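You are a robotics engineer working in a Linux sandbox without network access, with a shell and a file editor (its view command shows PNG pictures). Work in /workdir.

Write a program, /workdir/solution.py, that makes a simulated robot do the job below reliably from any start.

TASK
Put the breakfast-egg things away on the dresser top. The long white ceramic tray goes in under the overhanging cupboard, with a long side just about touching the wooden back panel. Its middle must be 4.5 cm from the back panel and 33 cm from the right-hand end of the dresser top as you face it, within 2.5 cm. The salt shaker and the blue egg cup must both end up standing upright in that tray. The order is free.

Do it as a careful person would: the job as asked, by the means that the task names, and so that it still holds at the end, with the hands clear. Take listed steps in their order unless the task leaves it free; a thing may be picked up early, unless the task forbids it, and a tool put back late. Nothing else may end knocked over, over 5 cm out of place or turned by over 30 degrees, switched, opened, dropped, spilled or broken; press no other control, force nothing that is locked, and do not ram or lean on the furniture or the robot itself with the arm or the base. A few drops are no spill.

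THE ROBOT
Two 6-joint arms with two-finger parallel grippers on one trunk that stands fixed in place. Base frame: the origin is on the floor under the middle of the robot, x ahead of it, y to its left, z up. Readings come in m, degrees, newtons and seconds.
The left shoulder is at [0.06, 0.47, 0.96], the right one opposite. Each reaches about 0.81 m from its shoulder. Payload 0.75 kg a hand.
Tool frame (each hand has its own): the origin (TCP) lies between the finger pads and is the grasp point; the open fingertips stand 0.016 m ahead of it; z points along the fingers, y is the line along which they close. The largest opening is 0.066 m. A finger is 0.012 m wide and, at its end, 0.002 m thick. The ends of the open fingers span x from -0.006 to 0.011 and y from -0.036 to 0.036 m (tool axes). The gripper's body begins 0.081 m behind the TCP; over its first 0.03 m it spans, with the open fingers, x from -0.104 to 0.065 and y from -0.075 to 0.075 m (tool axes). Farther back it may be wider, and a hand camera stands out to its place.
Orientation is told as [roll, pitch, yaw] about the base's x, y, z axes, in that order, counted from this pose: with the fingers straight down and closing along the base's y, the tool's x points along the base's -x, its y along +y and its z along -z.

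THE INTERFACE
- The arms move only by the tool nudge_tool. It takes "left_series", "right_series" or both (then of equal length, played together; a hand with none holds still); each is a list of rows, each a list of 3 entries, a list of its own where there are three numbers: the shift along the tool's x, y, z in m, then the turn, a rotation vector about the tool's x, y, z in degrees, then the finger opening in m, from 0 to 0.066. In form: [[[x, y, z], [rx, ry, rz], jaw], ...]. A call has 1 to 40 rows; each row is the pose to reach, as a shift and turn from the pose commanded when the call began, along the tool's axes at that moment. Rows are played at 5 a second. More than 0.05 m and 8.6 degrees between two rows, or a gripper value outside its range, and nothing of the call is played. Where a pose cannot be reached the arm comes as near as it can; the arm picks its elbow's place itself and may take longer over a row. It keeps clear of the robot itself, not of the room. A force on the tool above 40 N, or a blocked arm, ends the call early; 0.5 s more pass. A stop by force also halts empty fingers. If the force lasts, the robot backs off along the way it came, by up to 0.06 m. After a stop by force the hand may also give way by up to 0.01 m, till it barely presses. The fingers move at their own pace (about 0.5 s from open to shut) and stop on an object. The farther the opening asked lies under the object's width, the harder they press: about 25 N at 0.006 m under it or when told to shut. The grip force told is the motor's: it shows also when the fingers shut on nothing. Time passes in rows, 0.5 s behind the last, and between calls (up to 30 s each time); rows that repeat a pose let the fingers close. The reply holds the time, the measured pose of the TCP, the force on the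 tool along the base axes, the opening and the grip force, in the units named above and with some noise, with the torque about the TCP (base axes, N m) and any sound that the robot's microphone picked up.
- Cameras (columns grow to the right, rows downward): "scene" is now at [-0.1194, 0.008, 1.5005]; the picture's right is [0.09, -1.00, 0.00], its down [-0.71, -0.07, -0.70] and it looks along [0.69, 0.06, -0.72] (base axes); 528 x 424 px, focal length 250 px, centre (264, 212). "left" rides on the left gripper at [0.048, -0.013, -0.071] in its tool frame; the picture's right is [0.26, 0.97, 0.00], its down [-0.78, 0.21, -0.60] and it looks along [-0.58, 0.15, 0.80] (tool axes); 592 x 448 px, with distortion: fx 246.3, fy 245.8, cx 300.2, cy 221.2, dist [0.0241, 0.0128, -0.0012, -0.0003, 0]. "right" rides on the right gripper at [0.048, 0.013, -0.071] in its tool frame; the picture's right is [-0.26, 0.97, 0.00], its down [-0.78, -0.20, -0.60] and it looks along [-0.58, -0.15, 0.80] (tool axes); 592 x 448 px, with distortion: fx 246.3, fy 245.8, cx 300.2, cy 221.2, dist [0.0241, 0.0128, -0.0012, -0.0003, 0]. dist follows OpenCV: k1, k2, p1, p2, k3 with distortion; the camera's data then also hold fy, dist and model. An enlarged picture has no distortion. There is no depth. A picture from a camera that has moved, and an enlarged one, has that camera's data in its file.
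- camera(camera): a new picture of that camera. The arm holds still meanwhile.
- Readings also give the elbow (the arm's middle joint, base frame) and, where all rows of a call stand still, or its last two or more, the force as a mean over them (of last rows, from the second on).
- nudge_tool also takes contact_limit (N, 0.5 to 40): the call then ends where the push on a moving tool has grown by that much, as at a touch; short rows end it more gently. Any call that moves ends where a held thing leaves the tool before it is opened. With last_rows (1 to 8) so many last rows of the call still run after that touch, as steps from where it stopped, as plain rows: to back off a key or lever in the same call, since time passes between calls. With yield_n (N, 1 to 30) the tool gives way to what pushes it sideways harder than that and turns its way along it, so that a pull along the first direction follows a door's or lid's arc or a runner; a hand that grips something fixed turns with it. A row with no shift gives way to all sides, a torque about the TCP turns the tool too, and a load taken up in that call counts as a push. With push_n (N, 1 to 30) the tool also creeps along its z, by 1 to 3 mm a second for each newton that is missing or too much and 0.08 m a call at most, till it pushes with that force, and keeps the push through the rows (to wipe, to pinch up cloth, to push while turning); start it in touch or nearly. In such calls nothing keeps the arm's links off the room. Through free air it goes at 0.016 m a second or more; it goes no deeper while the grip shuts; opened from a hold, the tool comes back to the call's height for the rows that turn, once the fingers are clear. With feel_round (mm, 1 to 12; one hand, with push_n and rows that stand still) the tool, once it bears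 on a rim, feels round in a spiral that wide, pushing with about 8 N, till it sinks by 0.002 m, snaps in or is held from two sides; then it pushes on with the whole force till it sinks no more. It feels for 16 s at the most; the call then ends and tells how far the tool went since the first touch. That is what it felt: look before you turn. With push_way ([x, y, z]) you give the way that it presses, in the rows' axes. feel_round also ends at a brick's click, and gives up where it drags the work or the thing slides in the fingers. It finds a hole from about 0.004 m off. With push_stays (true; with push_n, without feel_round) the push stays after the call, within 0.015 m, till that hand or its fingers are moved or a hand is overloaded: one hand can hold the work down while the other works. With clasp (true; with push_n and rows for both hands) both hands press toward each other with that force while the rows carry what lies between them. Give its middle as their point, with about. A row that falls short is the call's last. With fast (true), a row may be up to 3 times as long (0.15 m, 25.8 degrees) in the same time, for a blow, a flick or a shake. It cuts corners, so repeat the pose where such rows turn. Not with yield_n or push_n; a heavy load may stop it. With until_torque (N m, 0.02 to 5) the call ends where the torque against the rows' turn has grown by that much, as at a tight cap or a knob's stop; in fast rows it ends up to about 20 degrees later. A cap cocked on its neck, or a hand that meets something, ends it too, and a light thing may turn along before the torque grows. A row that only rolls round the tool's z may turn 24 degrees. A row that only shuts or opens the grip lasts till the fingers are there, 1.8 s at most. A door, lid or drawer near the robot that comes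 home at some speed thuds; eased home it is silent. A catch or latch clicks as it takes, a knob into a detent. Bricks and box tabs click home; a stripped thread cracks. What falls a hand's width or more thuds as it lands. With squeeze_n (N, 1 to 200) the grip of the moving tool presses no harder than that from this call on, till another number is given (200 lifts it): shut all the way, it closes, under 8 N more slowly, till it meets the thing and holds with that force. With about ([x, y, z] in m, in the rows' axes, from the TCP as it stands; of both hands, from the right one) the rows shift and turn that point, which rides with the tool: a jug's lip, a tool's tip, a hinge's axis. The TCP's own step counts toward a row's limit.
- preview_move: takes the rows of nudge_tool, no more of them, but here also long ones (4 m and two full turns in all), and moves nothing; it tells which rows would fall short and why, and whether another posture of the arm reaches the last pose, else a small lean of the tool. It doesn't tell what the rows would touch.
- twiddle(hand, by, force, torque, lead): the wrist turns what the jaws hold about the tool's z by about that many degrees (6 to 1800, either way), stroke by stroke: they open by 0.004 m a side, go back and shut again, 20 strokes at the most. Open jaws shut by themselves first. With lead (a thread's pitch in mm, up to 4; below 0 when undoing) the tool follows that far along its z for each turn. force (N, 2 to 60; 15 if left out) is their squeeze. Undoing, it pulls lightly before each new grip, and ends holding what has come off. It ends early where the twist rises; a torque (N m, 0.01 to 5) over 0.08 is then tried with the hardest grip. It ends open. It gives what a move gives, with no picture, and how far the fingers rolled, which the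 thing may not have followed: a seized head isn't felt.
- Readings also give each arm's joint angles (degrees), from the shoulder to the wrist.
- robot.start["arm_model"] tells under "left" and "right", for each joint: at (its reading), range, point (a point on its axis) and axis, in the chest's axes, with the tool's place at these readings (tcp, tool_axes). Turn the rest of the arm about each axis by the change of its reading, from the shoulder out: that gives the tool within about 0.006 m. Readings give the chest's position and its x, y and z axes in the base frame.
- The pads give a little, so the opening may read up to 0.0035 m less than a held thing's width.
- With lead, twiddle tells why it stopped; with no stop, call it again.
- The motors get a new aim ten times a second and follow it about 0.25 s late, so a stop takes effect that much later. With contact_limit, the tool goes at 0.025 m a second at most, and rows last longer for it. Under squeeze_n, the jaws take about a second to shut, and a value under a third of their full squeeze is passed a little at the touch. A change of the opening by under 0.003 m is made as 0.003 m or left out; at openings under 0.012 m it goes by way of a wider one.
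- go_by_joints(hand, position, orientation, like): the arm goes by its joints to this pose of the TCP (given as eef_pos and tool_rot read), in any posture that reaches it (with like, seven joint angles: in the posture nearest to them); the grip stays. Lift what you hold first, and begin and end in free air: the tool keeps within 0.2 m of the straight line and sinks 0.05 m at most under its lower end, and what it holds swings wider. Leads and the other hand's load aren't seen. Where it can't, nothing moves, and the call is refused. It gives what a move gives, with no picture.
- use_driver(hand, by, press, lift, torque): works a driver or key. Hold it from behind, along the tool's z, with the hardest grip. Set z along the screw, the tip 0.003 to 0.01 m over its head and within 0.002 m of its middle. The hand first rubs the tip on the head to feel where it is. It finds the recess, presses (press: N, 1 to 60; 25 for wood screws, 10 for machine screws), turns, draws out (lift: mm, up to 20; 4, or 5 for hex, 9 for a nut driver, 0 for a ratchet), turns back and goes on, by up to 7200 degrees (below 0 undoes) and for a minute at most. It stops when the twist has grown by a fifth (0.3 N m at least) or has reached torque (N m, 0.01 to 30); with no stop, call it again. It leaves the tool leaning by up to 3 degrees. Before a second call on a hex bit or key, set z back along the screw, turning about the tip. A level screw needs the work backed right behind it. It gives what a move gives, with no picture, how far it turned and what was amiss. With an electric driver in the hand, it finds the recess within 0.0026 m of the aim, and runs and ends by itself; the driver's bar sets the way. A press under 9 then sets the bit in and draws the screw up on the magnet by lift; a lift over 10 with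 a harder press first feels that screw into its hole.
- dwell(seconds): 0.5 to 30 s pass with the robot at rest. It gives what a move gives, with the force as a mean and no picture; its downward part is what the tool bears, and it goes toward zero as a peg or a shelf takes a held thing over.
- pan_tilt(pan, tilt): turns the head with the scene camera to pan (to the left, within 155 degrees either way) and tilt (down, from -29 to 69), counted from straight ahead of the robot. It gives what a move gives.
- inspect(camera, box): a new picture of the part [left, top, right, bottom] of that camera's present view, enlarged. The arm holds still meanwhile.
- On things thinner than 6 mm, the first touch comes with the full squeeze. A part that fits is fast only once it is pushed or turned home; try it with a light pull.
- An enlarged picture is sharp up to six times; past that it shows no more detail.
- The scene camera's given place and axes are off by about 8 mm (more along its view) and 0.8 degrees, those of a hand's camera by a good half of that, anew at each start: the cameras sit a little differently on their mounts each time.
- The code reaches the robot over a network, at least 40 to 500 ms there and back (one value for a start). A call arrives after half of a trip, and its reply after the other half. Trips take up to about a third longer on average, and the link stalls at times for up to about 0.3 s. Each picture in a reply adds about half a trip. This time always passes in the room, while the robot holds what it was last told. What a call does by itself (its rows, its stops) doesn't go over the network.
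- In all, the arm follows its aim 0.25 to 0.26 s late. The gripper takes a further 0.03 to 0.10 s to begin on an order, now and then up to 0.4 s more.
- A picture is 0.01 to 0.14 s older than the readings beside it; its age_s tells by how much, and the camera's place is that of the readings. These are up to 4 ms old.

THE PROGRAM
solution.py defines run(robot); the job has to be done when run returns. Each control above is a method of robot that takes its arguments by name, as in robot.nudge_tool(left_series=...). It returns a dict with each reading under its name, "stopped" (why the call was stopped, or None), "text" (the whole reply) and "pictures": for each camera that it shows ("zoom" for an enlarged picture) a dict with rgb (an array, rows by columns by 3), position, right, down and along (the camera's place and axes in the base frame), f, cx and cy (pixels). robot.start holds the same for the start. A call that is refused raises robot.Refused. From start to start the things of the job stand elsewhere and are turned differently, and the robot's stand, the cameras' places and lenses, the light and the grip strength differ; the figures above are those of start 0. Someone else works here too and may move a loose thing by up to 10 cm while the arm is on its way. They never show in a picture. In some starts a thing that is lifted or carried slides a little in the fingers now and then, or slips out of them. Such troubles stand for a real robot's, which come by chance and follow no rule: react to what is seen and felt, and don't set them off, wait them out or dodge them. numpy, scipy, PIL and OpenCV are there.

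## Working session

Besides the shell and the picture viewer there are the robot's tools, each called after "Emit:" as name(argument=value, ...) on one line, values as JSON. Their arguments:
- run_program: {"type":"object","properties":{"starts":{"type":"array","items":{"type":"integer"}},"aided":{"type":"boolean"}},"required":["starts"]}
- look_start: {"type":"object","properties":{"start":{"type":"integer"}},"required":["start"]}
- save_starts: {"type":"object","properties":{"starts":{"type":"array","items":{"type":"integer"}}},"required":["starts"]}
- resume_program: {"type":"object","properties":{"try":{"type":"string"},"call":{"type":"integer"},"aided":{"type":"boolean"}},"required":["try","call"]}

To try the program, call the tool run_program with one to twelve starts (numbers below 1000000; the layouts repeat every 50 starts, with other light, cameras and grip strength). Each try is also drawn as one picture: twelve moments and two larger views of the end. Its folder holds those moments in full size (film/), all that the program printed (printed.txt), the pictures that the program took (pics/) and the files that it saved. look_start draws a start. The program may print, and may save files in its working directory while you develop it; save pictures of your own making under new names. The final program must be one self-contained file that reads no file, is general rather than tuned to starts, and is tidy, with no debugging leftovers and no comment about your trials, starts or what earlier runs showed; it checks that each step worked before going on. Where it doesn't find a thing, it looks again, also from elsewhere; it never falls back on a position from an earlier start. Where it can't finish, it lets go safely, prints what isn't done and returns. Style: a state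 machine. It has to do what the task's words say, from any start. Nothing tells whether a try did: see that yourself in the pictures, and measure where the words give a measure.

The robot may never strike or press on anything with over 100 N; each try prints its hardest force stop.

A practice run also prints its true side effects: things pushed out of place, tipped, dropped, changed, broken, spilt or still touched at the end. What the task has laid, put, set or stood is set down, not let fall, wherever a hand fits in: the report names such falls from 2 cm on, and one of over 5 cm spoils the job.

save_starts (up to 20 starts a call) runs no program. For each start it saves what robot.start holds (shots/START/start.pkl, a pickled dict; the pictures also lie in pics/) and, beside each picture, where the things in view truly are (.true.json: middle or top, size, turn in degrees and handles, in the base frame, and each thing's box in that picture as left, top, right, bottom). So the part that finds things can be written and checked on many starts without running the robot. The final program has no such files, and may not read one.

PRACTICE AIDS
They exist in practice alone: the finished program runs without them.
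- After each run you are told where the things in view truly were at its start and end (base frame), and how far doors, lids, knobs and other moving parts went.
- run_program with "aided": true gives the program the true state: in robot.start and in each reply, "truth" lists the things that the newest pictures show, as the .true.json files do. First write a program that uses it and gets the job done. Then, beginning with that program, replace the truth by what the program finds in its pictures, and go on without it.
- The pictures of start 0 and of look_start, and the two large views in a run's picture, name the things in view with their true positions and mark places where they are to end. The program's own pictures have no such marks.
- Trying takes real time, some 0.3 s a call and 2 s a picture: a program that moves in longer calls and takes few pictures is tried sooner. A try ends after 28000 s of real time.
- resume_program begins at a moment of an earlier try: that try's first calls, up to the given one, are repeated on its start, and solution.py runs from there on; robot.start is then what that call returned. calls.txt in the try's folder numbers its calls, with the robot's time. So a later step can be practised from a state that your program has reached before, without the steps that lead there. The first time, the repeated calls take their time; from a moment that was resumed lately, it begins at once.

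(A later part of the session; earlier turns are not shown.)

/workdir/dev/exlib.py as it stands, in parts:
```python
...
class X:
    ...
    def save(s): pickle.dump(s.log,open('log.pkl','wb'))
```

Emit:
run_program(starts=[38,39,40,41,42,43,44,45,46,47,48,49])

```text
start 38: the program ran to its end; ended at 248 s after 200 calls; force stops 0; side effects: none; picture: runs/033_start38/film.png
truly, at the start (base frame, m): boiled potato dish middle [0.431, 0.203, 0.902], turned 0.0 degrees; dresser top top [0.536, 0.4, 0.89], turned -90.0 degrees; salt shaker middle [0.35, -0.149, 0.934], turned -176.0 degrees; egg cup middle [0.477, -0.139, 0.916], turned -165.0 degrees; tea caddy lid middle [0.585, 0.43, 0.995], turned to -0.0 degrees (shut 0.0, open 100.0); tea caddy middle [0.588, 0.43, 0.94], turned -90.0 degrees; wine glass middle [0.601, 0.242, 1.334], turned -104.0 degrees; wine glass middle [0.598, 0.34, 1.334], turned -95.0 degrees; wine glass middle [0.601, 0.133, 1.334], turned -103.0 degrees; right dresser drawer middle [0.476, 0.1, 0.774], slid to 0.0 (shut 0.0, open 0.272); wine glass middle [0.602, -0.068, 1.334], turned -81.0 degrees; wine glass middle [0.598, 0.032, 1.334], turned -77.0 degrees; pasta caddy lid middle [0.585, 0.58, 1.015], turned to -0.0 degrees (shut 0.0, open 100.0); pasta caddy middle [0.588, 0.58, 0.95], turned -90.0 degrees
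truly, at the end (base frame, m): boiled potato dish middle [0.723, 0.108, 0.902], turned 0.0 degrees; dresser top top [0.536, 0.4, 0.89], turned -90.0 degrees; salt shaker middle [0.727, 0.133, 0.939], turned -179.0 degrees; egg cup middle [0.724, 0.051, 0.921], turned -124.0 degrees; pasta caddy lid middle [0.585, 0.58, 1.015], turned to -0.0 degrees (shut 0.0, open 100.0); tea caddy lid middle [0.585, 0.43, 0.995], turned to -0.0 degrees (shut 0.0, open 100.0); pasta caddy middle [0.588, 0.58, 0.95], turned -90.0 degrees; tea caddy middle [0.588, 0.43, 0.94], turned -90.0 degrees; sugar caddy lid middle [0.585, 0.73, 0.995], turned to -0.0 degrees (shut 0.0, open 100.0); green coffee cup middle [0.591, 0.56, 1.292], turned -91.0 degrees; left dresser drawer middle [0.476, 0.7, 0.774], slid to 0.0 (shut 0.0, open 0.272); sugar caddy middle [0.588, 0.73, 0.94], turned -90.0 degrees
truly, parts that move: tea caddy lid turns from 0 (shut) to 100 (open) degrees: -0 at the start, -0 to -0 on the way, -0 at the end; right dresser drawer slides from 0 (shut) to 272 (open) mm: 0 at the start, 0 to 0 on the way, 0 at the end; pasta caddy lid turns from 0 (shut) to 100 (open) degrees: -0 at the start, -0 to -0 on the way, -0 at the end; sugar caddy lid turns from 0 (shut) to 100 (open) degrees: -0 at the start, -0 to -0 on the way, -0 at the end; left dresser drawer slides from 0 (shut) to 272 (open) mm: 0 at the start, 0 to 0 on the way, 0 at the end
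The salt shaker has slid in the fingers.
The salt shaker has slid in the fingers.
APPROACH: the hand does not see the egg cup where it was
The tray is in its place, with the salt shaker and the egg cup standing in it.

start 39: the program ran to its end; ended at 213 s after 159 calls; force stops 0; side effects: none; picture: runs/033_start39/film.png
truly, at the start (base frame, m): boiled potato dish middle [0.559, 0.093, 0.902], turned 0.0 degrees; salt shaker middle [0.418, -0.079, 0.934], turned 54.0 degrees; egg cup middle [0.552, -0.064, 0.916], turned 72.0 degrees; right dresser drawer middle [0.476, 0.1, 0.774], slid to 0.0 (shut 0.0, open 0.272); wine glass middle [0.601, 0.132, 1.334], turned -103.0 degrees; wine glass middle [0.601, 0.242, 1.334], turned -104.0 degrees; tea caddy lid middle [0.647, 0.375, 0.995], turned to -0.0 degrees (shut 0.0, open 100.0); wine glass middle [0.602, -0.068, 1.334], turned -81.0 degrees; wine glass middle [0.598, 0.032, 1.334], turned -77.0 degrees; wine glass middle [0.598, 0.34, 1.334], turned -95.0 degrees; tea caddy middle [0.65, 0.375, 0.94], turned -90.0 degrees
truly, at the end (base frame, m): boiled potato dish middle [0.723, 0.108, 0.902], turned 0.0 degrees; dresser top top [0.536, 0.4, 0.89], turned -90.0 degrees; salt shaker middle [0.724, 0.133, 0.939], turned 77.0 degrees; egg cup middle [0.724, 0.053, 0.921], turned 68.0 degrees; green coffee cup middle [0.592, 0.56, 1.292], turned -91.0 degrees; pasta caddy lid middle [0.647, 0.525, 1.015], turned to -0.0 degrees (shut 0.0, open 100.0); pasta caddy middle [0.65, 0.525, 0.95], turned -90.0 degrees; left dresser drawer middle [0.476, 0.7, 0.774], slid to 0.0 (shut 0.0, open 0.272); tea caddy lid middle [0.647, 0.375, 0.995], turned to -0.0 degrees (shut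 0.0, open 100.0); sugar caddy lid middle [0.648, 0.675, 0.995], turned to -0.0 degrees (shut 0.0, open 100.0)
truly, parts that move: right dresser drawer slides from 0 (shut) to 272 (open) mm: 0 at the start, 0 to 0 on the way, 0 at the end; tea caddy lid turns from 0 (shut) to 100 (open) degrees: -0 at the start, -0 to -0 on the way, -0 at the end; pasta caddy lid turns from 0 (shut) to 100 (open) degrees: -0 at the start, -0 to -0 on the way, -0 at the end; left dresser drawer slides from 0 (shut) to 272 (open) mm: 0 at the start, 0 to 0 on the way, 0 at the end; sugar caddy lid turns from 0 (shut) to 100 (open) degrees: -0 at the start, -0 to -0 on the way, -0 at the end
The tray is in its place, with the salt shaker and the egg cup standing in it.

start 40: the program ran to its end; ended at 223 s after 153 calls; force stops 0; side effects: none; picture: runs/033_start40/film.png
truly, at the start (base frame, m): boiled potato dish middle [0.508, 0.206, 0.902], turned 0.0 degrees; dresser top top [0.536, 0.4, 0.89], turned -90.0 degrees; salt shaker middle [0.419, 0.001, 0.934], turned 146.0 degrees; egg cup middle [0.571, -0.12, 0.916], turned 147.0 degrees; wine glass middle [0.598, 0.34, 1.334], turned -95.0 degrees; wine glass middle [0.601, 0.242, 1.334], turned -104.0 degrees; tea caddy lid middle [0.697, 0.43, 0.995], turned to -0.0 degrees (shut 0.0, open 100.0); wine glass middle [0.601, 0.133, 1.334], turned -103.0 degrees; right dresser drawer middle [0.476, 0.1, 0.774], slid to 0.0 (shut 0.0, open 0.272); tea caddy middle [0.7, 0.43, 0.94], turned -90.0 degrees; wine glass middle [0.602, -0.068, 1.334], turned -81.0 degrees; green coffee cup middle [0.591, 0.56, 1.292], turned -91.0 degrees; wine glass middle [0.598, 0.032, 1.334], turned -77.0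 degrees; pasta caddy lid middle [0.697, 0.58, 1.015], turned to -0.0 degrees (shut 0.0, open 100.0)
truly, at the end (base frame, m): boiled potato dish middle [0.723, 0.108, 0.902], turned 0.0 degrees; dresser top top [0.536, 0.4, 0.89], turned -90.0 degrees; salt shaker middle [0.724, 0.132, 0.939], turned 154.0 degrees; egg cup middle [0.724, 0.053, 0.921], turned 155.0 degrees; green coffee cup middle [0.591, 0.56, 1.292], turned -91.0 degrees; left dresser drawer middle [0.476, 0.7, 0.774], slid to 0.0 (shut 0.0, open 0.272); pasta caddy lid middle [0.697, 0.58, 1.015], turned to -0.0 degrees (shut 0.0, open 100.0); tea caddy lid middle [0.697, 0.43, 0.995], turned to -0.0 degrees (shut 0.0, open 100.0); wine glass middle [0.598, 0.34, 1.334], turned -95.0 degrees
truly, parts that move: tea caddy lid turns from 0 (shut) to 100 (open) degrees: -0 at the start, -0 to -0 on the way, -0 at the end; right dresser drawer slides from 0 (shut) to 272 (open) mm: 0 at the start, 0 to 0 on the way, 0 at the end; pasta caddy lid turns from 0 (shut) to 100 (open) degrees: -0 at the start, -0 to -0 on the way, -0 at the end; left dresser drawer slides from 0 (shut) to 272 (open) mm: 0 at the start, 0 to 0 on the way, 0 at the end
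APPROACH: the hand does not see the egg cup where it was
The tray is in its place, with the salt shaker and the egg cup standing in it.

start 41: the program ran to its end; ended at 188 s after 140 calls; force stops 0; side effects: none; picture: runs/033_start41/film.png
truly, at the start (base frame, m): boiled potato dish middle [0.448, 0.152, 0.902], turned 0.0 degrees; dresser top top [0.536, 0.4, 0.89], turned -90.0 degrees; salt shaker middle [0.403, -0.101, 0.934], turned 39.0 degrees; egg cup middle [0.545, 0.028, 0.916], turned 118.0 degrees; wine glass middle [0.601, 0.242, 1.334], turned -104.0 degrees; wine glass middle [0.601, 0.133, 1.334], turned -103.0 degrees; wine glass middle [0.598, 0.34, 1.334], turned -95.0 degrees; wine glass middle [0.602, -0.068, 1.334], turned -81.0 degrees; right dresser drawer middle [0.476, 0.1, 0.774], slid to 0.0 (shut 0.0, open 0.272); wine glass middle [0.598, 0.032, 1.334], turned -77.0 degrees
truly, at the end (base frame, m): boiled potato dish middle [0.723, 0.107, 0.902], turned 0.0 degrees; dresser top top [0.536, 0.4, 0.89], turned -90.0 degrees; salt shaker middle [0.723, 0.051, 0.939], turned 64.0 degrees; egg cup middle [0.727, 0.132, 0.921], turned 146.0 degrees; green coffee cup middle [0.591, 0.56, 1.292], turned -91.0 degrees; left dresser drawer middle [0.476, 0.7, 0.774], slid to 0.0 (shut 0.0, open 0.272); pasta caddy lid middle [0.678, 0.58, 1.015], turned to -0.0 degrees (shut 0.0, open 100.0); tea caddy lid middle [0.678, 0.43, 0.995], turned to -0.0 degrees (shut 0.0, open 100.0); pasta caddy middle [0.681, 0.58, 0.95], turned -90.0 degrees
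truly, parts that move: right dresser drawer slides from 0 (shut) to 272 (open) mm: 0 at the start, 0 to 0 on the way, 0 at the end; left dresser drawer slides from 0 (shut) to 272 (open) mm: 0 at the start, 0 to 0 on the way, 0 at the end; pasta caddy lid turns from 0 (shut) to 100 (open) degrees: -0 at the start, -0 to -0 on the way, -0 at the end; tea caddy lid turns from 0 (shut) to 100 (open) degrees: -0 at the start, -0 to -0 on the way, -0 at the end
APPROACH: the hand does not see the egg cup where it was
The egg cup has slid in the fingers.
The tray is in its place, with the salt shaker and the egg cup standing in it.

start 42: the program ran to its end; ended at 172 s after 131 calls; force stops 0; side effects: none; picture: runs/033_start42/film.png
truly, at the start (base frame, m): boiled potato dish middle [0.377, 0.185, 0.902], turned 0.0 degrees; dresser top top [0.536, 0.45, 0.89], turned -90.0 degrees; salt shaker middle [0.387, 0.003, 0.934], turned 148.0 degrees; egg cup middle [0.487, -0.002, 0.916], turned 131.0 degrees; wine glass middle [0.601, 0.183, 1.334], turned -103.0 degrees; wine glass middle [0.601, 0.292, 1.334], turned -104.0 degrees; wine glass middle [0.598, 0.082, 1.334], turned -77.0 degrees; wine glass middle [0.602, -0.018, 1.334], turned -81.0 degrees; right dresser drawer middle [0.476, 0.15, 0.774], slid to 0.0 (shut 0.0, open 0.272); wine glass middle [0.598, 0.39, 1.334], turned -95.0 degrees; tea caddy lid middle [0.595, 0.48, 0.995], turned to -0.0 degrees (shut 0.0, open 100.0)
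truly, at the end (base frame, m): boiled potato dish middle [0.723, 0.156, 0.902], turned 0.0 degrees; dresser top top [0.536, 0.45, 0.89], turned -90.0 degrees; salt shaker middle [0.724, 0.18, 0.939], turned 164.0 degrees; egg cup middle [0.723, 0.101, 0.921], turned 128.0 degrees; tea caddy lid middle [0.595, 0.48, 0.995], turned to -0.0 degrees (shut 0.0, open 100.0); pasta caddy lid middle [0.595, 0.63, 1.015], turned to -0.0 degrees (shut 0.0, open 100.0); tea caddy middle [0.598, 0.48, 0.94], turned -90.0 degrees; pasta caddy middle [0.598, 0.63, 0.95], turned -90.0 degrees; green coffee cup middle [0.591, 0.61, 1.292], turned -91.0 degrees; sugar caddy lid middle [0.595, 0.78, 0.995], turned to -0.0 degrees (shut 0.0, open 100.0); left dresser drawer middle [0.476, 0.75, 0.774], slid to 0.0 (shut 0.0, open 0.272); wine glass middle [0.598, 0.39, 1.334], turned -95.0 degrees
truly, parts that move: right dresser drawer slides from 0 (shut) to 272 (open) mm: 0 at the start, 0 to 0 on the way, 0 at the end; tea caddy lid turns from 0 (shut) to 100 (open) degrees: -0 at the start, -0 to -0 on the way, -0 at the end; pasta caddy lid turns from 0 (shut) to 100 (open) degrees: -0 at the start, -0 to -0 on the way, -0 at the end; sugar caddy lid turns from 0 (shut) to 100 (open) degrees: -0 at the start, -0 to -0 on the way, -0 at the end; left dresser drawer slides from 0 (shut) to 272 (open) mm: 0 at the start, 0 to 0 on the way, 0 at the end
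The tray is in its place, with the salt shaker and the egg cup standing in it.

start 43: the program ran to its end; ended at 224 s after 144 calls; force stops 0; side effects: none; picture: runs/033_start43/film.png
truly, at the start (base frame, m): boiled potato dish middle [0.395, 0.044, 0.902], turned 0.0 degrees; dresser top top [0.536, 0.4, 0.89], turned -90.0 degrees; salt shaker middle [0.4, -0.14, 0.934], turned 61.0 degrees; egg cup middle [0.509, -0.126, 0.916], turned -164.0 degrees; right dresser drawer middle [0.476, 0.1, 0.774], slid to 0.0 (shut 0.0, open 0.272); wine glass middle [0.602, -0.068, 1.334], turned -81.0 degrees; wine glass middle [0.601, 0.132, 1.334], turned -103.0 degrees; wine glass middle [0.598, 0.032, 1.334], turned -77.0 degrees; wine glass middle [0.601, 0.242, 1.334], turned -104.0 degrees
truly, at the end (base frame, m): boiled potato dish middle [0.722, 0.108, 0.902], turned 1.0 degrees; dresser top top [0.536, 0.4, 0.89], turned -90.0 degrees; salt shaker middle [0.721, 0.135, 0.939], turned 77.0 degrees; egg cup middle [0.723, 0.055, 0.921], turned -161.0 degrees; pasta caddy lid middle [0.608, 0.58, 1.015], turned to -0.0 degrees (shut 0.0, open 100.0); tea caddy lid middle [0.608, 0.43, 0.995], turned to -0.0 degrees (shut 0.0, open 100.0); pasta caddy middle [0.611, 0.58, 0.95], turned -90.0 degrees; tea caddy middle [0.611, 0.43, 0.94], turned -90.0 degrees; green coffee cup middle [0.592, 0.56, 1.292], turned -91.0 degrees; left dresser drawer middle [0.476, 0.7, 0.774], slid to 0.0 (shut 0.0, open 0.272); sugar caddy lid middle [0.609, 0.73, 0.995], turned to -0.0 degrees (shut 0.0, open 100.0); sugar caddy middle [0.611, 0.73, 0.94], turned -90.0 degrees
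truly, parts that move: right dresser drawer slides from 0 (shut) to 272 (open) mm: 0 at the start, 0 to 0 on the way, 0 at the end; pasta caddy lid turns from 0 (shut) to 100 (open) degrees: -0 at the start, -0 to -0 on the way, -0 at the end; tea caddy lid turns from 0 (shut) to 100 (open) degrees: -0 at the start, -0 to -0 on the way, -0 at the end; sugar caddy lid turns from 0 (shut) to 100 (open) degrees: -0 at the start, -0 to -0 on the way, -0 at the end; left dresser drawer slides from 0 (shut) to 272 (open) mm: 0 at the start, 0 to 0 on the way, 0 at the end
APPROACH: the hand does not see the egg cup where it was
The tray is in its place, with the salt shaker and the egg cup standing in it.

start 44: the program ran to its end; ended at 169 s after 128 calls; force stops 0; side effects: none; picture: runs/033_start44/film.png
truly, at the start (base frame, m): boiled potato dish middle [0.531, 0.19, 0.902], turned 0.0 degrees; dresser top top [0.536, 0.45, 0.89], turned -90.0 degrees; salt shaker middle [0.388, 0.013, 0.934], turned -101.0 degrees; egg cup middle [0.534, -0.033, 0.916], turned 119.0 degrees; right dresser drawer middle [0.476, 0.15, 0.774], slid to 0.0 (shut 0.0, open 0.272); wine glass middle [0.601, 0.182, 1.334], turned -103.0 degrees; wine glass middle [0.598, 0.082, 1.334], turned -77.0 degrees; wine glass middle [0.601, 0.292, 1.334], turned -104.0 degrees; wine glass middle [0.602, -0.018, 1.334], turned -81.0 degrees; wine glass middle [0.598, 0.39, 1.334], turned -95.0 degrees
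truly, at the end (base frame, m): boiled potato dish middle [0.723, 0.158, 0.902], turned 0.0 degrees; dresser top top [0.536, 0.45, 0.89], turned -90.0 degrees; salt shaker middle [0.726, 0.18, 0.939], turned -75.0 degrees; egg cup middle [0.724, 0.099, 0.921], turned -168.0 degrees; green coffee cup middle [0.592, 0.61, 1.292], turned -91.0 degrees; left dresser drawer middle [0.476, 0.75, 0.774], slid to 0.0 (shut 0.0, open 0.272); tea caddy lid middle [0.677, 0.48, 0.995], turned to -0.0 degrees (shut 0.0, open 100.0)
truly, parts that move: right dresser drawer slides from 0 (shut) to 272 (open) mm: 0 at the start, 0 to 0 on the way, 0 at the end; tea caddy lid turns from 0 (shut) to 100 (open) degrees: -0 at the start, -0 to -0 on the way, -0 at the end; pasta caddy lid turns from 0 (shut) to 100 (open) degrees: -0 at the start, -0 to -0 on the way, -0 at the end; left dresser drawer slides from 0 (shut) to 272 (open) mm: 0 at the start, 0 to 0 on the way, 0 at the end
The tray is in its place, with the salt shaker and the egg cup standing in it.

start 45: the program ran to its end; ended at 252 s after 160 calls; force stops 0; side effects: none; picture: runs/033_start45/film.png
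truly, at the start (base frame, m): boiled potato dish middle [0.387, 0.101, 0.902], turned 0.0 degrees; dresser top top [0.536, 0.45, 0.89], turned -90.0 degrees; salt shaker middle [0.443, -0.11, 0.934], turned 129.0 degrees; egg cup middle [0.549, -0.047, 0.916], turned -156.0 degrees; right dresser drawer middle [0.476, 0.15, 0.774], slid to 0.0 (shut 0.0, open 0.272); wine glass middle [0.602, -0.018, 1.334], turned -81.0 degrees; wine glass middle [0.598, 0.082, 1.334], turned -77.0 degrees; wine glass middle [0.601, 0.182, 1.334], turned -103.0 degrees
truly, at the end (base frame, m): boiled potato dish middle [0.723, 0.158, 0.902], turned 0.0 degrees; dresser top top [0.536, 0.45, 0.89], turned -90.0 degrees; salt shaker middle [0.725, 0.179, 0.939], turned 169.0 degrees; egg cup middle [0.723, 0.102, 0.921], turned -95.0 degrees; tea caddy lid middle [0.616, 0.48, 0.995], turned to -0.0 degrees (shut 0.0, open 100.0); pasta caddy lid middle [0.616, 0.63, 1.015], turned to -0.0 degrees (shut 0.0, open 100.0); tea caddy middle [0.619, 0.48, 0.94], turned -90.0 degrees; pasta caddy middle [0.619, 0.63, 0.95], turned -90.0 degrees; green coffee cup middle [0.592, 0.61, 1.292], turned -91.0 degrees; left dresser drawer middle [0.476, 0.75, 0.774], slid to 0.0 (shut 0.0, open 0.272); wine glass middle [0.598, 0.39, 1.334], turned -95.0 degrees; sugar caddy lid middle [0.617, 0.78, 0.995], turned to -0.0 degrees (shut 0.0, open 100.0)
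truly, parts that move: right dresser drawer slides from 0 (shut) to 272 (open) mm: 0 at the start, 0 to 0 on the way, 0 at the end; tea caddy lid turns from 0 (shut) to 100 (open) degrees: -0 at the start, -0 to -0 on the way, -0 at the end; pasta caddy lid turns from 0 (shut) to 100 (open) degrees: -0 at the start, -0 to -0 on the way, -0 at the end; left dresser drawer slides from 0 (shut) to 272 (open) mm: 0 at the start, 0 to 0 on the way, 0 at the end; sugar caddy lid turns from 0 (shut) to 100 (open) degrees: -0 at the start, -0 to -0 on the way, -0 at the end
APPROACH: the hand does not see the egg cup where it was
The tray is in its place, with the salt shaker and the egg cup standing in it.

start 46: the program ran to its end; ended at 172 s after 146 calls; force stops 0; side effects: none; picture: runs/033_start46/film.png
truly, at the start (base frame, m): boiled potato dish middle [0.543, 0.151, 0.902], turned 0.0 degrees; dresser top top [0.536, 0.4, 0.89], turned -90.0 degrees; salt shaker middle [0.438, -0.008, 0.934], turned -18.0 degrees; egg cup middle [0.51, -0.06, 0.916], turned 68.0 degrees; right dresser drawer middle [0.476, 0.1, 0.774], slid to 0.0 (shut 0.0, open 0.272); wine glass middle [0.601, 0.132, 1.334], turned -103.0 degrees; wine glass middle [0.601, 0.242, 1.334], turned -104.0 degrees; wine glass middle [0.598, 0.032, 1.334], turned -77.0 degrees; wine glass middle [0.602, -0.068, 1.334], turned -81.0 degrees; wine glass middle [0.598, 0.34, 1.334], turned -95.0 degrees
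truly, at the end (base frame, m): boiled potato dish middle [0.723, 0.107, 0.902], turned 0.0 degrees; dresser top top [0.536, 0.4, 0.89], turned -90.0 degrees; salt shaker middle [0.725, 0.049, 0.939], turned -18.0 degrees; egg cup middle [0.724, 0.133, 0.921], turned 102.0 degrees; green coffee cup middle [0.592, 0.56, 1.292], turned -91.0 degrees; tea caddy lid middle [0.647, 0.465, 0.995], turned to -0.0 degrees (shut 0.0, open 100.0); pasta caddy lid middle [0.647, 0.615, 1.015], turned to -0.0 degrees (shut 0.0, open 100.0); tea caddy middle [0.65, 0.465, 0.94], turned -90.0 degrees; left dresser drawer middle [0.476, 0.7, 0.774], slid to 0.0 (shut 0.0, open 0.272); pasta caddy middle [0.65, 0.615, 0.95], turned -90.0 degrees
truly, parts that move: right dresser drawer slides from 0 (shut) to 272 (open) mm: 0 at the start, 0 to 0 on the way, 0 at the end; tea caddy lid turns from 0 (shut) to 100 (open) degrees: -0 at the start, -0 to -0 on the way, -0 at the end; pasta caddy lid turns from 0 (shut) to 100 (open) degrees: -0 at the start, -0 to -0 on the way, -0 at the end; left dresser drawer slides from 0 (shut) to 272 (open) mm: 0 at the start, 0 to 0 on the way, 0 at the end
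The tray is in its place, with the salt shaker and the egg cup standing in it.

start 47: the program ran to its end; ended at 162 s after 134 calls; force stops 0; side effects: none; picture: runs/033_start47/film.png
truly, at the start (base frame, m): boiled potato dish middle [0.419, 0.169, 0.902], turned 0.0 degrees; dresser top top [0.536, 0.4, 0.89], turned -90.0 degrees; salt shaker middle [0.49, -0.064, 0.934], turned 120.0 degrees; egg cup middle [0.383, -0.152, 0.916], turned 173.0 degrees; wine glass middle [0.601, 0.133, 1.334], turned -103.0 degrees; wine glass middle [0.601, 0.242, 1.334], turned -104.0 degrees; right dresser drawer middle [0.476, 0.1, 0.774], slid to 0.0 (shut 0.0, open 0.272); wine glass middle [0.598, 0.032, 1.334], turned -77.0 degrees; wine glass middle [0.602, -0.068, 1.334], turned -81.0 degrees; wine glass middle [0.598, 0.34, 1.334], turned -95.0 degrees; tea caddy lid middle [0.647, 0.393, 0.995], turned to -0.0 degrees (shut 0.0, open 100.0); tea caddy middle [0.65, 0.393, 0.94], turned -90.0 degrees
truly, at the end (base frame, m): boiled potato dish middle [0.723, 0.107, 0.902], turned 0.0 degrees; dresser top top [0.536, 0.4, 0.89], turned -90.0 degrees; salt shaker middle [0.724, 0.052, 0.939], turned 120.0 degrees; egg cup middle [0.726, 0.135, 0.921], turned -132.0 degrees; green coffee cup middle [0.591, 0.56, 1.292], turned -91.0 degrees; pasta caddy lid middle [0.647, 0.543, 1.015], turned to -0.0 degrees (shut 0.0, open 100.0); tea caddy lid middle [0.647, 0.393, 0.995], turned to -0.0 degrees (shut 0.0, open 100.0); pasta caddy middle [0.65, 0.543, 0.95], turned -90.0 degrees; left dresser drawer middle [0.476, 0.7, 0.774], slid to 0.0 (shut 0.0, open 0.272); sugar caddy lid middle [0.647, 0.693, 0.995], turned to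 -0.0 degrees (shut 0.0, open 100.0); tea caddy middle [0.65, 0.393, 0.94], turned -90.0 degrees
truly, parts that move: right dresser drawer slides from 0 (shut) to 272 (open) mm: 0 at the start, 0 to 0 on the way, 0 at the end; tea caddy lid turns from 0 (shut) to 100 (open) degrees: -0 at the start, -0 to -0 on the way, -0 at the end; pasta caddy lid turns from 0 (shut) to 100 (open) degrees: -0 at the start, -0 to -0 on the way, -0 at the end; left dresser drawer slides from 0 (shut) to 272 (open) mm: 0 at the start, 0 to 0 on the way, 0 at the end; sugar caddy lid turns from 0 (shut) to 100 (open) degrees: -0 at the start, -0 to -0 on the way, -0 at the end
The tray is in its place, with the salt shaker and the egg cup standing in it.

start 48: the program ran to its end; ended at 164 s after 129 calls; force stops 0; side effects: none; picture: runs/033_start48/film.png
truly, at the start (base frame, m): boiled potato dish middle [0.411, 0.107, 0.902], turned 0.0 degrees; dresser top top [0.536, 0.4, 0.89], turned -90.0 degrees; salt shaker middle [0.378, -0.156, 0.934], turned 119.0 degrees; egg cup middle [0.48, -0.074, 0.916], turned 38.0 degrees; wine glass middle [0.601, 0.132, 1.334], turned -103.0 degrees; wine glass middle [0.602, -0.068, 1.334], turned -81.0 degrees; right dresser drawer middle [0.476, 0.1, 0.774], slid to 0.0 (shut 0.0, open 0.272); wine glass middle [0.598, 0.032, 1.334], turned -77.0 degrees; wine glass middle [0.601, 0.242, 1.334], turned -104.0 degrees
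truly, at the end (base frame, m): boiled potato dish middle [0.723, 0.107, 0.902], turned 0.0 degrees; dresser top top [0.536, 0.4, 0.89], turned -90.0 degrees; salt shaker middle [0.725, 0.051, 0.939], turned 132.0 degrees; egg cup middle [0.726, 0.132, 0.921], turned 61.0 degrees; green coffee cup middle [0.592, 0.56, 1.292], turned -91.0 degrees; left dresser drawer middle [0.476, 0.7, 0.774], slid to 0.0 (shut 0.0, open 0.272); pasta caddy lid middle [0.673, 0.58, 1.015], turned to -0.0 degrees (shut 0.0, open 100.0); tea caddy lid middle [0.673, 0.43, 0.995], turned to -0.0 degrees (shut 0.0, open 100.0); pasta caddy middle [0.676, 0.58, 0.95], turned -90.0 degrees
truly, parts that move: right dresser drawer slides from 0 (shut) to 272 (open) mm: 0 at the start, 0 to 0 on the way, 0 at the end; left dresser drawer slides from 0 (shut) to 272 (open) mm: 0 at the start, 0 to 0 on the way, 0 at the end; pasta caddy lid turns from 0 (shut) to 100 (open) degrees: -0 at the start, -0 to -0 on the way, -0 at the end; tea caddy lid turns from 0 (shut) to 100 (open) degrees: -0 at the start, -0 to -0 on the way, -0 at the end
The tray is in its place, with the salt shaker and the egg cup standing in it.

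start 49: the program ran to its end; ended at 176 s after 122 calls; force stops 0; side effects: none; picture: runs/033_start49/film.png
truly, at the start (base frame, m): boiled potato dish middle [0.42, 0.075, 0.902], turned 0.0 degrees; dresser top top [0.536, 0.4, 0.89], turned -90.0 degrees; salt shaker middle [0.514, -0.012, 0.934], turned 115.0 degrees; egg cup middle [0.469, -0.149, 0.916], turned -151.0 degrees; right dresser drawer middle [0.476, 0.1, 0.774], slid to 0.0 (shut 0.0, open 0.272); wine glass middle [0.601, 0.132, 1.334], turned -103.0 degrees; wine glass middle [0.601, 0.242, 1.334], turned -104.0 degrees; wine glass middle [0.598, 0.032, 1.334], turned -77.0 degrees; wine glass middle [0.602, -0.068, 1.334], turned -81.0 degrees; wine glass middle [0.598, 0.34, 1.334], turned -95.0 degrees; tea caddy lid middle [0.647, 0.4, 0.995], turned to -0.0 degrees (shut 0.0, open 100.0); tea caddy middle [0.65, 0.4, 0.94], turned -90.0 degrees
truly, at the end (base frame, m): boiled potato dish middle [0.723, 0.109, 0.902], turned 0.0 degrees; dresser top top [0.536, 0.4, 0.89], turned -90.0 degrees; salt shaker middle [0.726, 0.134, 0.939], turned 116.0 degrees; egg cup middle [0.725, 0.055, 0.921], turned -159.0 degrees; pasta caddy lid middle [0.647, 0.55, 1.015], turned to -0.0 degrees (shut 0.0, open 100.0); green coffee cup middle [0.592, 0.56, 1.292], turned -91.0 degrees; tea caddy lid middle [0.647, 0.4, 0.995], turned to -0.0 degrees (shut 0.0, open 100.0); left dresser drawer middle [0.476, 0.7, 0.774], slid to 0.0 (shut 0.0, open 0.272); pasta caddy middle [0.65, 0.55, 0.95], turned -90.0 degrees; tea caddy middle [0.65, 0.4, 0.94], turned -90.0 degrees; sugar caddy lid middle [0.648, 0.7, 0.995], turned to -0.0 degrees (shut 0.0, open 100.0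)
truly, parts that move: right dresser drawer slides from 0 (shut) to 272 (open) mm: 0 at the start, 0 to 0 on the way, 0 at the end; tea caddy lid turns from 0 (shut) to 100 (open) degrees: -0 at the start, -0 to -0 on the way, -0 at the end; left dresser drawer slides from 0 (shut) to 272 (open) mm: 0 at the start, 0 to 0 on the way, 0 at the end; sugar caddy lid turns from 0 (shut) to 100 (open) degrees: -0 at the start, -0 to -0 on the way, -0 at the end; pasta caddy lid turns from 0 (shut) to 100 (open) degrees: -0 at the start, -0 to -0 on the way, -0 at the end
APPROACH: the hand does not see the egg cup where it was
The tray is in its place, with the salt shaker and the egg cup standing in it.
```

```bash
cd /workdir && md5sum solution.py final_candidate1.py && ls runs | tail -14 && for s in 38 39 40 41 42 43 44 45 46 47 48 49; do echo "== $s"; cat runs/033_start$s/printed.txt; done; ls runs/033_start40
```

```text
f5c4c6285378ad233f6f384fa5ad6a56  solution.py
f5c4c6285378ad233f6f384fa5ad6a56  final_candidate1.py
032_start133
032_start74
033_start38
033_start39
033_start40
033_start41
033_start42
033_start43
033_start44
033_start45
033_start46
033_start47
033_start48
033_start49
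== 38
The salt shaker has slid in the fingers.
The salt shaker has slid in the fingers.
APPROACH: the hand does not see the egg cup where it was
The tray is in its place, with the salt shaker and the egg cup standing in it.
== 39
The tray is in its place, with the salt shaker and the egg cup standing in it.
== 40
APPROACH: the hand does not see the egg cup where it was
The tray is in its place, with the salt shaker and the egg cup standing in it.
== 41
APPROACH: the hand does not see the egg cup where it was
The egg cup has slid in the fingers.
The tray is in its place, with the salt shaker and the egg cup standing in it.
== 42
The tray is in its place, with the salt shaker and the egg cup standing in it.
== 43
APPROACH: the hand does not see the egg cup where it was
The tray is in its place, with the salt shaker and the egg cup standing in it.
== 44
The tray is in its place, with the salt shaker and the egg cup standing in it.
== 45
APPROACH: the hand does not see the egg cup where it was
The tray is in its place, with the salt shaker and the egg cup standing in it.
== 46
The tray is in its place, with the salt shaker and the egg cup standing in it.
== 47
The tray is in its place, with the salt shaker and the egg cup standing in it.
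== 48
The tray is in its place, with the salt shaker and the egg cup standing in it.
== 49
APPROACH: the hand does not see the egg cup where it was
The tray is in its place, with the salt shaker and the egg cup standing in it.
calls.txt
film
film.png
pics
printed.txt
solution.py
```

View /workdir/runs/033_start40/film.png

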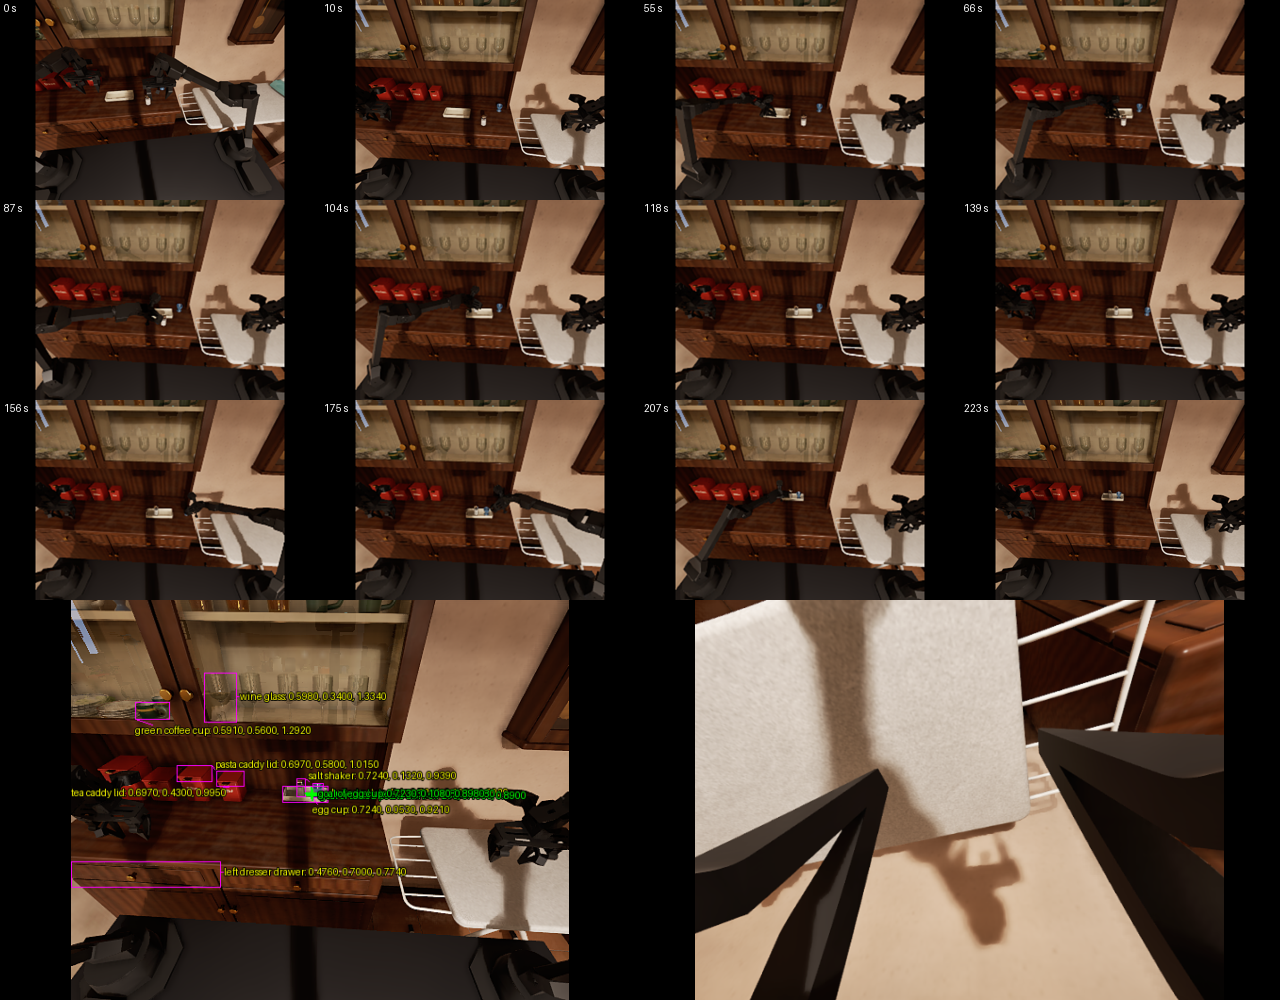

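```bash
cd /workdir && for s in 38 40 41 43 45 49; do echo "== $s"; ls runs/033_start$s/pics | grep png | tr '\n' ' '; echo; done; cat runs/033_start40/calls.txt | cut -c1-140 | head -120
```

```text
== 38
000_left.png 000_right.png 000_scene.png 003_left.png 007_right.png 009_scene.png 010_zoom.png 011_zoom.png 012_zoom.png 013_zoom.png 014_zoom.png 015_zoom.png 016_zoom.png 017_zoom.png 020_left.png 021_zoom.png 023_left.png 024_zoom.png 027_left.png 028_zoom.png 032_left.png 034_left.png 035_zoom.png 038_left.png 040_left.png 042_left.png 043_zoom.png 047_left.png 053_zoom.png 054_zoom.png 055_zoom.png 058_left.png 059_zoom.png 061_left.png 062_zoom.png 065_left.png 066_zoom.png 069_left.png 072_left.png 073_zoom.png 075_left.png 076_zoom.png 079_left.png 080_zoom.png 082_left.png 083_zoom.png 086_left.png 087_zoom.png 090_left.png 096_zoom.png 097_zoom.png 098_zoom.png 101_left.png 102_zoom.png 104_left.png 105_zoom.png 108_left.png 109_zoom.png 114_zoom.png 115_zoom.png 117_zoom.png 118_zoom.png 123_zoom.png 124_zoom.png 125_zoom.png 128_right.png 129_zoom.png 131_right.png 136_zoom.png 137_zoom.png 138_zoom.png 139_zoom.png 140_zoom.png 142_right.png 143_zoom.png 146_right.png 148_right.png 149_zoom.png 151_right.png 152_zoom.png 156_right.png 158_right.png 159_zoom.png 161_right.png 162_zoom.png 164_right.png 165_zoom.png 169_right.png 174_zoom.png 175_zoom.png 176_zoom.png 177_zoom.png 178_zoom.png 180_left.png 181_zoom.png 183_left.png 184_zoom.png 187_left.png 188_zoom.png 192_zoom.png 193_zoom.png 194_zoom.png 196_zoom.png 197_zoom.png 198_zoom.png 201_zoom.png 202_zoom.png 203_zoom.png 205_zoom.png 210_zoom.png 211_zoom.png 212_zoom.png 213_zoom.png 214_zoom.png 215_zoom.png 216_zoom.png 217_zoom.png 218_zoom.png 219_zoom.png 220_zoom.png 221_zoom.png 222_zoom.png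 223_zoom.png 224_zoom.png 225_zoom.png 226_zoom.png 227_zoom.png 228_zoom.png 
== 40
000_left.png 000_right.png 000_scene.png 003_left.png 007_right.png 009_scene.png 010_zoom.png 011_zoom.png 012_zoom.png 013_zoom.png 014_zoom.png 015_zoom.png 016_zoom.png 017_zoom.png 020_left.png 021_zoom.png 023_left.png 026_left.png 027_zoom.png 029_left.png 030_zoom.png 035_zoom.png 036_zoom.png 039_zoom.png 040_zoom.png 046_zoom.png 047_zoom.png 048_zoom.png 051_left.png 052_zoom.png 054_left.png 055_zoom.png 058_left.png 059_zoom.png 062_left.png 065_left.png 066_zoom.png 068_left.png 069_zoom.png 072_left.png 073_zoom.png 076_left.png 082_zoom.png 083_zoom.png 084_zoom.png 086_right.png 087_zoom.png 090_right.png 092_right.png 097_zoom.png 098_zoom.png 099_zoom.png 101_zoom.png 102_zoom.png 104_right.png 105_zoom.png 108_right.png 110_right.png 111_zoom.png 113_right.png 114_zoom.png 118_right.png 120_right.png 121_zoom.png 123_right.png 124_zoom.png 127_right.png 128_zoom.png 131_right.png 136_zoom.png 137_zoom.png 138_zoom.png 141_left.png 142_zoom.png 144_left.png 145_zoom.png 147_left.png 148_zoom.png 153_zoom.png 154_zoom.png 156_zoom.png 157_zoom.png 158_zoom.png 161_zoom.png 166_zoom.png 167_zoom.png 168_zoom.png 169_zoom.png 170_zoom.png 171_zoom.png 172_zoom.png 173_zoom.png 174_zoom.png 175_zoom.png 176_zoom.png 177_zoom.png 
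== 41
000_left.png 000_right.png 000_scene.png 003_left.png 007_right.png 010_scene.png 011_zoom.png 012_zoom.png 013_zoom.png 014_zoom.png 015_zoom.png 016_zoom.png 017_zoom.png 018_zoom.png 021_left.png 022_zoom.png 024_left.png 027_left.png 032_zoom.png 033_zoom.png 034_zoom.png 035_zoom.png 036_zoom.png 039_left.png 040_zoom.png 042_left.png 046_left.png 047_zoom.png 052_left.png 053_zoom.png 056_left.png 059_left.png 060_zoom.png 062_left.png 063_zoom.png 066_left.png 068_left.png 069_zoom.png 072_left.png 073_zoom.png 079_left.png 084_zoom.png 085_zoom.png 086_zoom.png 089_right.png 090_zoom.png 092_right.png 094_right.png 095_zoom.png 098_right.png 099_zoom.png 103_right.png 105_right.png 106_zoom.png 108_right.png 109_zoom.png 112_right.png 113_zoom.png 115_right.png 116_zoom.png 122_right.png 127_zoom.png 128_zoom.png 129_zoom.png 130_zoom.png 131_zoom.png 134_left.png 135_zoom.png 137_left.png 138_zoom.png 140_left.png 142_zoom.png 146_zoom.png 147_zoom.png 150_zoom.png 151_zoom.png 153_zoom.png 154_zoom.png 156_zoom.png 161_zoom.png 162_zoom.png 163_zoom.png 
== 43
000_left.png 000_right.png 000_scene.png 004_left.png 008_right.png 010_scene.png 011_zoom.png 012_zoom.png 013_zoom.png 014_zoom.png 015_zoom.png 016_zoom.png 018_zoom.png 019_zoom.png 022_right.png 023_zoom.png 025_right.png 028_right.png 029_zoom.png 031_right.png 034_right.png 035_zoom.png 038_right.png 041_right.png 042_zoom.png 045_right.png 046_zoom.png 048_right.png 049_zoom.png 052_right.png 053_zoom.png 057_right.png 063_zoom.png 064_zoom.png 065_zoom.png 068_right.png 069_zoom.png 071_right.png 077_zoom.png 078_zoom.png 079_zoom.png 080_zoom.png 081_zoom.png 084_right.png 085_zoom.png 087_right.png 090_right.png 091_zoom.png 093_right.png 094_zoom.png 098_right.png 100_right.png 101_zoom.png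 104_right.png 105_zoom.png 107_right.png 108_zoom.png 112_right.png 117_zoom.png 118_zoom.png 119_zoom.png 120_zoom.png 121_zoom.png 123_zoom.png 124_zoom.png 125_zoom.png 126_zoom.png 127_zoom.png 128_zoom.png 129_zoom.png 130_zoom.png 132_zoom.png 133_zoom.png 134_zoom.png 135_zoom.png 138_left.png 139_zoom.png 141_left.png 142_zoom.png 145_left.png 146_zoom.png 150_zoom.png 151_zoom.png 152_zoom.png 155_zoom.png 156_zoom.png 158_zoom.png 159_zoom.png 162_zoom.png 163_zoom.png 165_zoom.png 170_zoom.png 171_zoom.png 172_zoom.png 
== 45
000_left.png 000_right.png 000_scene.png 003_left.png 007_right.png 010_scene.png 011_zoom.png 012_zoom.png 013_zoom.png 014_zoom.png 015_zoom.png 016_zoom.png 017_zoom.png 019_zoom.png 022_left.png 023_zoom.png 025_left.png 028_left.png 029_zoom.png 031_left.png 032_zoom.png 036_left.png 039_left.png 040_zoom.png 042_left.png 043_zoom.png 046_left.png 047_zoom.png 049_left.png 050_zoom.png 054_left.png 060_zoom.png 061_zoom.png 062_zoom.png 065_right.png 066_zoom.png 068_right.png 071_right.png 076_zoom.png 077_zoom.png 078_zoom.png 079_zoom.png 080_zoom.png 083_right.png 084_zoom.png 086_right.png 089_right.png 090_zoom.png 092_right.png 093_zoom.png 097_right.png 099_right.png 100_zoom.png 103_right.png 104_zoom.png 106_right.png 107_zoom.png 110_right.png 111_zoom.png 114_right.png 119_zoom.png 120_zoom.png 121_zoom.png 122_zoom.png 123_zoom.png 124_zoom.png 125_zoom.png 126_zoom.png 128_zoom.png 129_zoom.png 130_zoom.png 131_zoom.png 132_zoom.png 133_zoom.png 134_zoom.png 135_zoom.png 136_zoom.png 139_left.png 140_zoom.png 142_left.png 143_zoom.png 145_left.png 146_zoom.png 151_zoom.png 152_zoom.png 155_zoom.png 156_zoom.png 158_zoom.png 159_zoom.png 161_zoom.png 162_zoom.png 165_zoom.png 169_zoom.png 170_zoom.png 172_zoom.png 173_zoom.png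 174_zoom.png 175_zoom.png 176_zoom.png 177_zoom.png 178_zoom.png 179_zoom.png 180_zoom.png 181_zoom.png 182_zoom.png 183_zoom.png 184_zoom.png 185_zoom.png 187_zoom.png 
== 49
000_left.png 000_right.png 000_scene.png 003_left.png 007_right.png 010_scene.png 011_zoom.png 012_zoom.png 013_zoom.png 014_zoom.png 015_zoom.png 016_zoom.png 017_zoom.png 018_zoom.png 022_left.png 023_zoom.png 025_left.png 026_zoom.png 029_left.png 030_zoom.png 033_left.png 036_left.png 037_zoom.png 039_left.png 040_zoom.png 043_left.png 044_zoom.png 048_left.png 053_zoom.png 054_zoom.png 055_zoom.png 058_right.png 063_zoom.png 064_zoom.png 065_zoom.png 066_zoom.png 067_zoom.png 070_right.png 071_zoom.png 073_right.png 076_right.png 077_zoom.png 079_right.png 080_zoom.png 084_right.png 087_right.png 088_zoom.png 090_right.png 091_zoom.png 094_right.png 095_zoom.png 097_right.png 098_zoom.png 102_right.png 107_zoom.png 108_zoom.png 109_zoom.png 112_left.png 113_zoom.png 115_left.png 116_zoom.png 119_left.png 120_zoom.png 125_zoom.png 126_zoom.png 127_zoom.png 129_zoom.png 130_zoom.png 131_zoom.png 134_zoom.png 135_zoom.png 136_zoom.png 138_zoom.png 143_zoom.png 144_zoom.png 145_zoom.png 
1 0.8 s go_by_joints
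2 3.6 s nudge_tool
3 3.7 s camera
4 4.7 s go_by_joints
5 8.3 s nudge_tool
6 8.4 s camera
7 9.8 s pan_tilt
8 9.8 s camera
9 10.0 s inspect
10 10.4 s inspect
11 12.0 s inspect
12 12.5 s inspect
13 12.8 s inspect
14 13.3 s inspect
15 13.6 s inspect
16 14.0 s inspect
17 43.7 s nudge_tool
18 43.8 s camera
19 44.2 s inspect
20 46.1 s nudge_tool
21 46.2 s camera
22 49.8 s nudge_tool
23 49.9 s camera
24 50.2 s inspect
25 53.0 s nudge_tool
26 53.1 s camera
27 53.4 s inspect
28 55.1 s nudge_tool
29 56.5 s nudge_tool
30 59.9 s nudge_tool
31 60.0 s inspect
32 60.2 s inspect
33 64.0 s nudge_tool
34 64.1 s inspect
35 64.3 s inspect
36 65.9 s nudge_tool
37 69.3 s nudge_tool
38 75.1 s nudge_tool
39 75.2 s inspect
40 75.5 s inspect
41 75.7 s inspect
42 86.8 s nudge_tool
43 86.9 s camera
44 87.2 s inspect
45 89.9 s nudge_tool
46 90.0 s camera
47 90.3 s inspect
48 93.2 s nudge_tool
49 93.2 s camera
50 93.6 s inspect
51 95.2 s nudge_tool
52 96.6 s nudge_tool
53 96.7 s camera
54 98.7 s nudge_tool
55 98.8 s camera
56 99.1 s inspect
57 101.4 s nudge_tool
58 101.5 s camera
59 101.8 s inspect
60 104.1 s nudge_tool
61 104.2 s camera
62 104.5 s inspect
63 106.0 s nudge_tool
64 108.4 s nudge_tool
65 108.5 s camera
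66 110.5 s nudge_tool
67 113.3 s nudge_tool
68 118.1 s nudge_tool
69 118.2 s inspect
70 118.4 s inspect
71 118.7 s inspect
72 124.2 s nudge_tool
73 124.3 s camera
74 124.6 s inspect
75 126.7 s nudge_tool
76 126.8 s camera
77 129.8 s nudge_tool
78 129.9 s camera
79 131.9 s nudge_tool
80 134.1 s nudge_tool
81 138.5 s nudge_tool
82 138.6 s inspect
83 138.8 s inspect
84 139.1 s inspect
85 139.3 s inspect
86 139.8 s inspect
87 144.5 s nudge_tool
88 144.6 s camera
89 145.0 s inspect
90 146.9 s nudge_tool
91 147.0 s camera
92 149.8 s nudge_tool
93 149.9 s camera
94 150.2 s inspect
95 153.1 s nudge_tool
96 153.2 s camera
97 154.1 s inspect
98 155.6 s nudge_tool
99 157.0 s nudge_tool
100 157.1 s camera
101 159.1 s nudge_tool
102 159.2 s camera
103 159.4 s inspect
104 162.0 s nudge_tool
105 162.1 s camera
106 162.4 s inspect
107 165.1 s nudge_tool
108 165.2 s camera
109 165.4 s inspect
110 167.0 s nudge_tool
111 169.4 s nudge_tool
112 169.5 s camera
113 171.9 s nudge_tool
114 174.9 s nudge_tool
115 179.5 s nudge_tool
116 179.6 s inspect
117 179.8 s inspect
118 180.0 s inspect
119 184.5 s nudge_tool
120 184.6 s camera
```

```bash
cd /workdir && cat > /tmp/cmp.py <<'E'
from PIL import Image, ImageDraw
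sets={38:([123,124,125],131,[136,137,138,139,140]),40:([82,83,84],92,[97,98,99]),41:([11,12,13,14,15,16,17,18],27,[32,33,34,35,36]),
43:([63,64,65],71,[77,78,79,80,81]),45:([60,61,62],71,[76,77,78,79,80]),49:([53,54,55],58,[63,64,65,66,67])}
import glob,json
W,H=210,168
im=Image.new('RGB',(W*9,H*6))
d=ImageDraw.Draw(im)
for r,(s,(a,h,b)) in enumerate(sets.items()):
    seq=a[:3]+[h]+b[:5]
    for c,n in enumerate(seq):
        f=[g for g in glob.glob(f'runs/033_start{s}/pics/{n:03d}_*.png')][0]
        p=Image.open(f).convert('RGB'); p.thumbnail((W,H)); im.paste(p,(c*W,r*H)); d.text((c*W+2,r*H+2),f'{s}:{n}',fill=(255,255,0))
im.save('/tmp/cmp.png')
E
python3 /tmp/cmp.py
```

```text
(no output)
```

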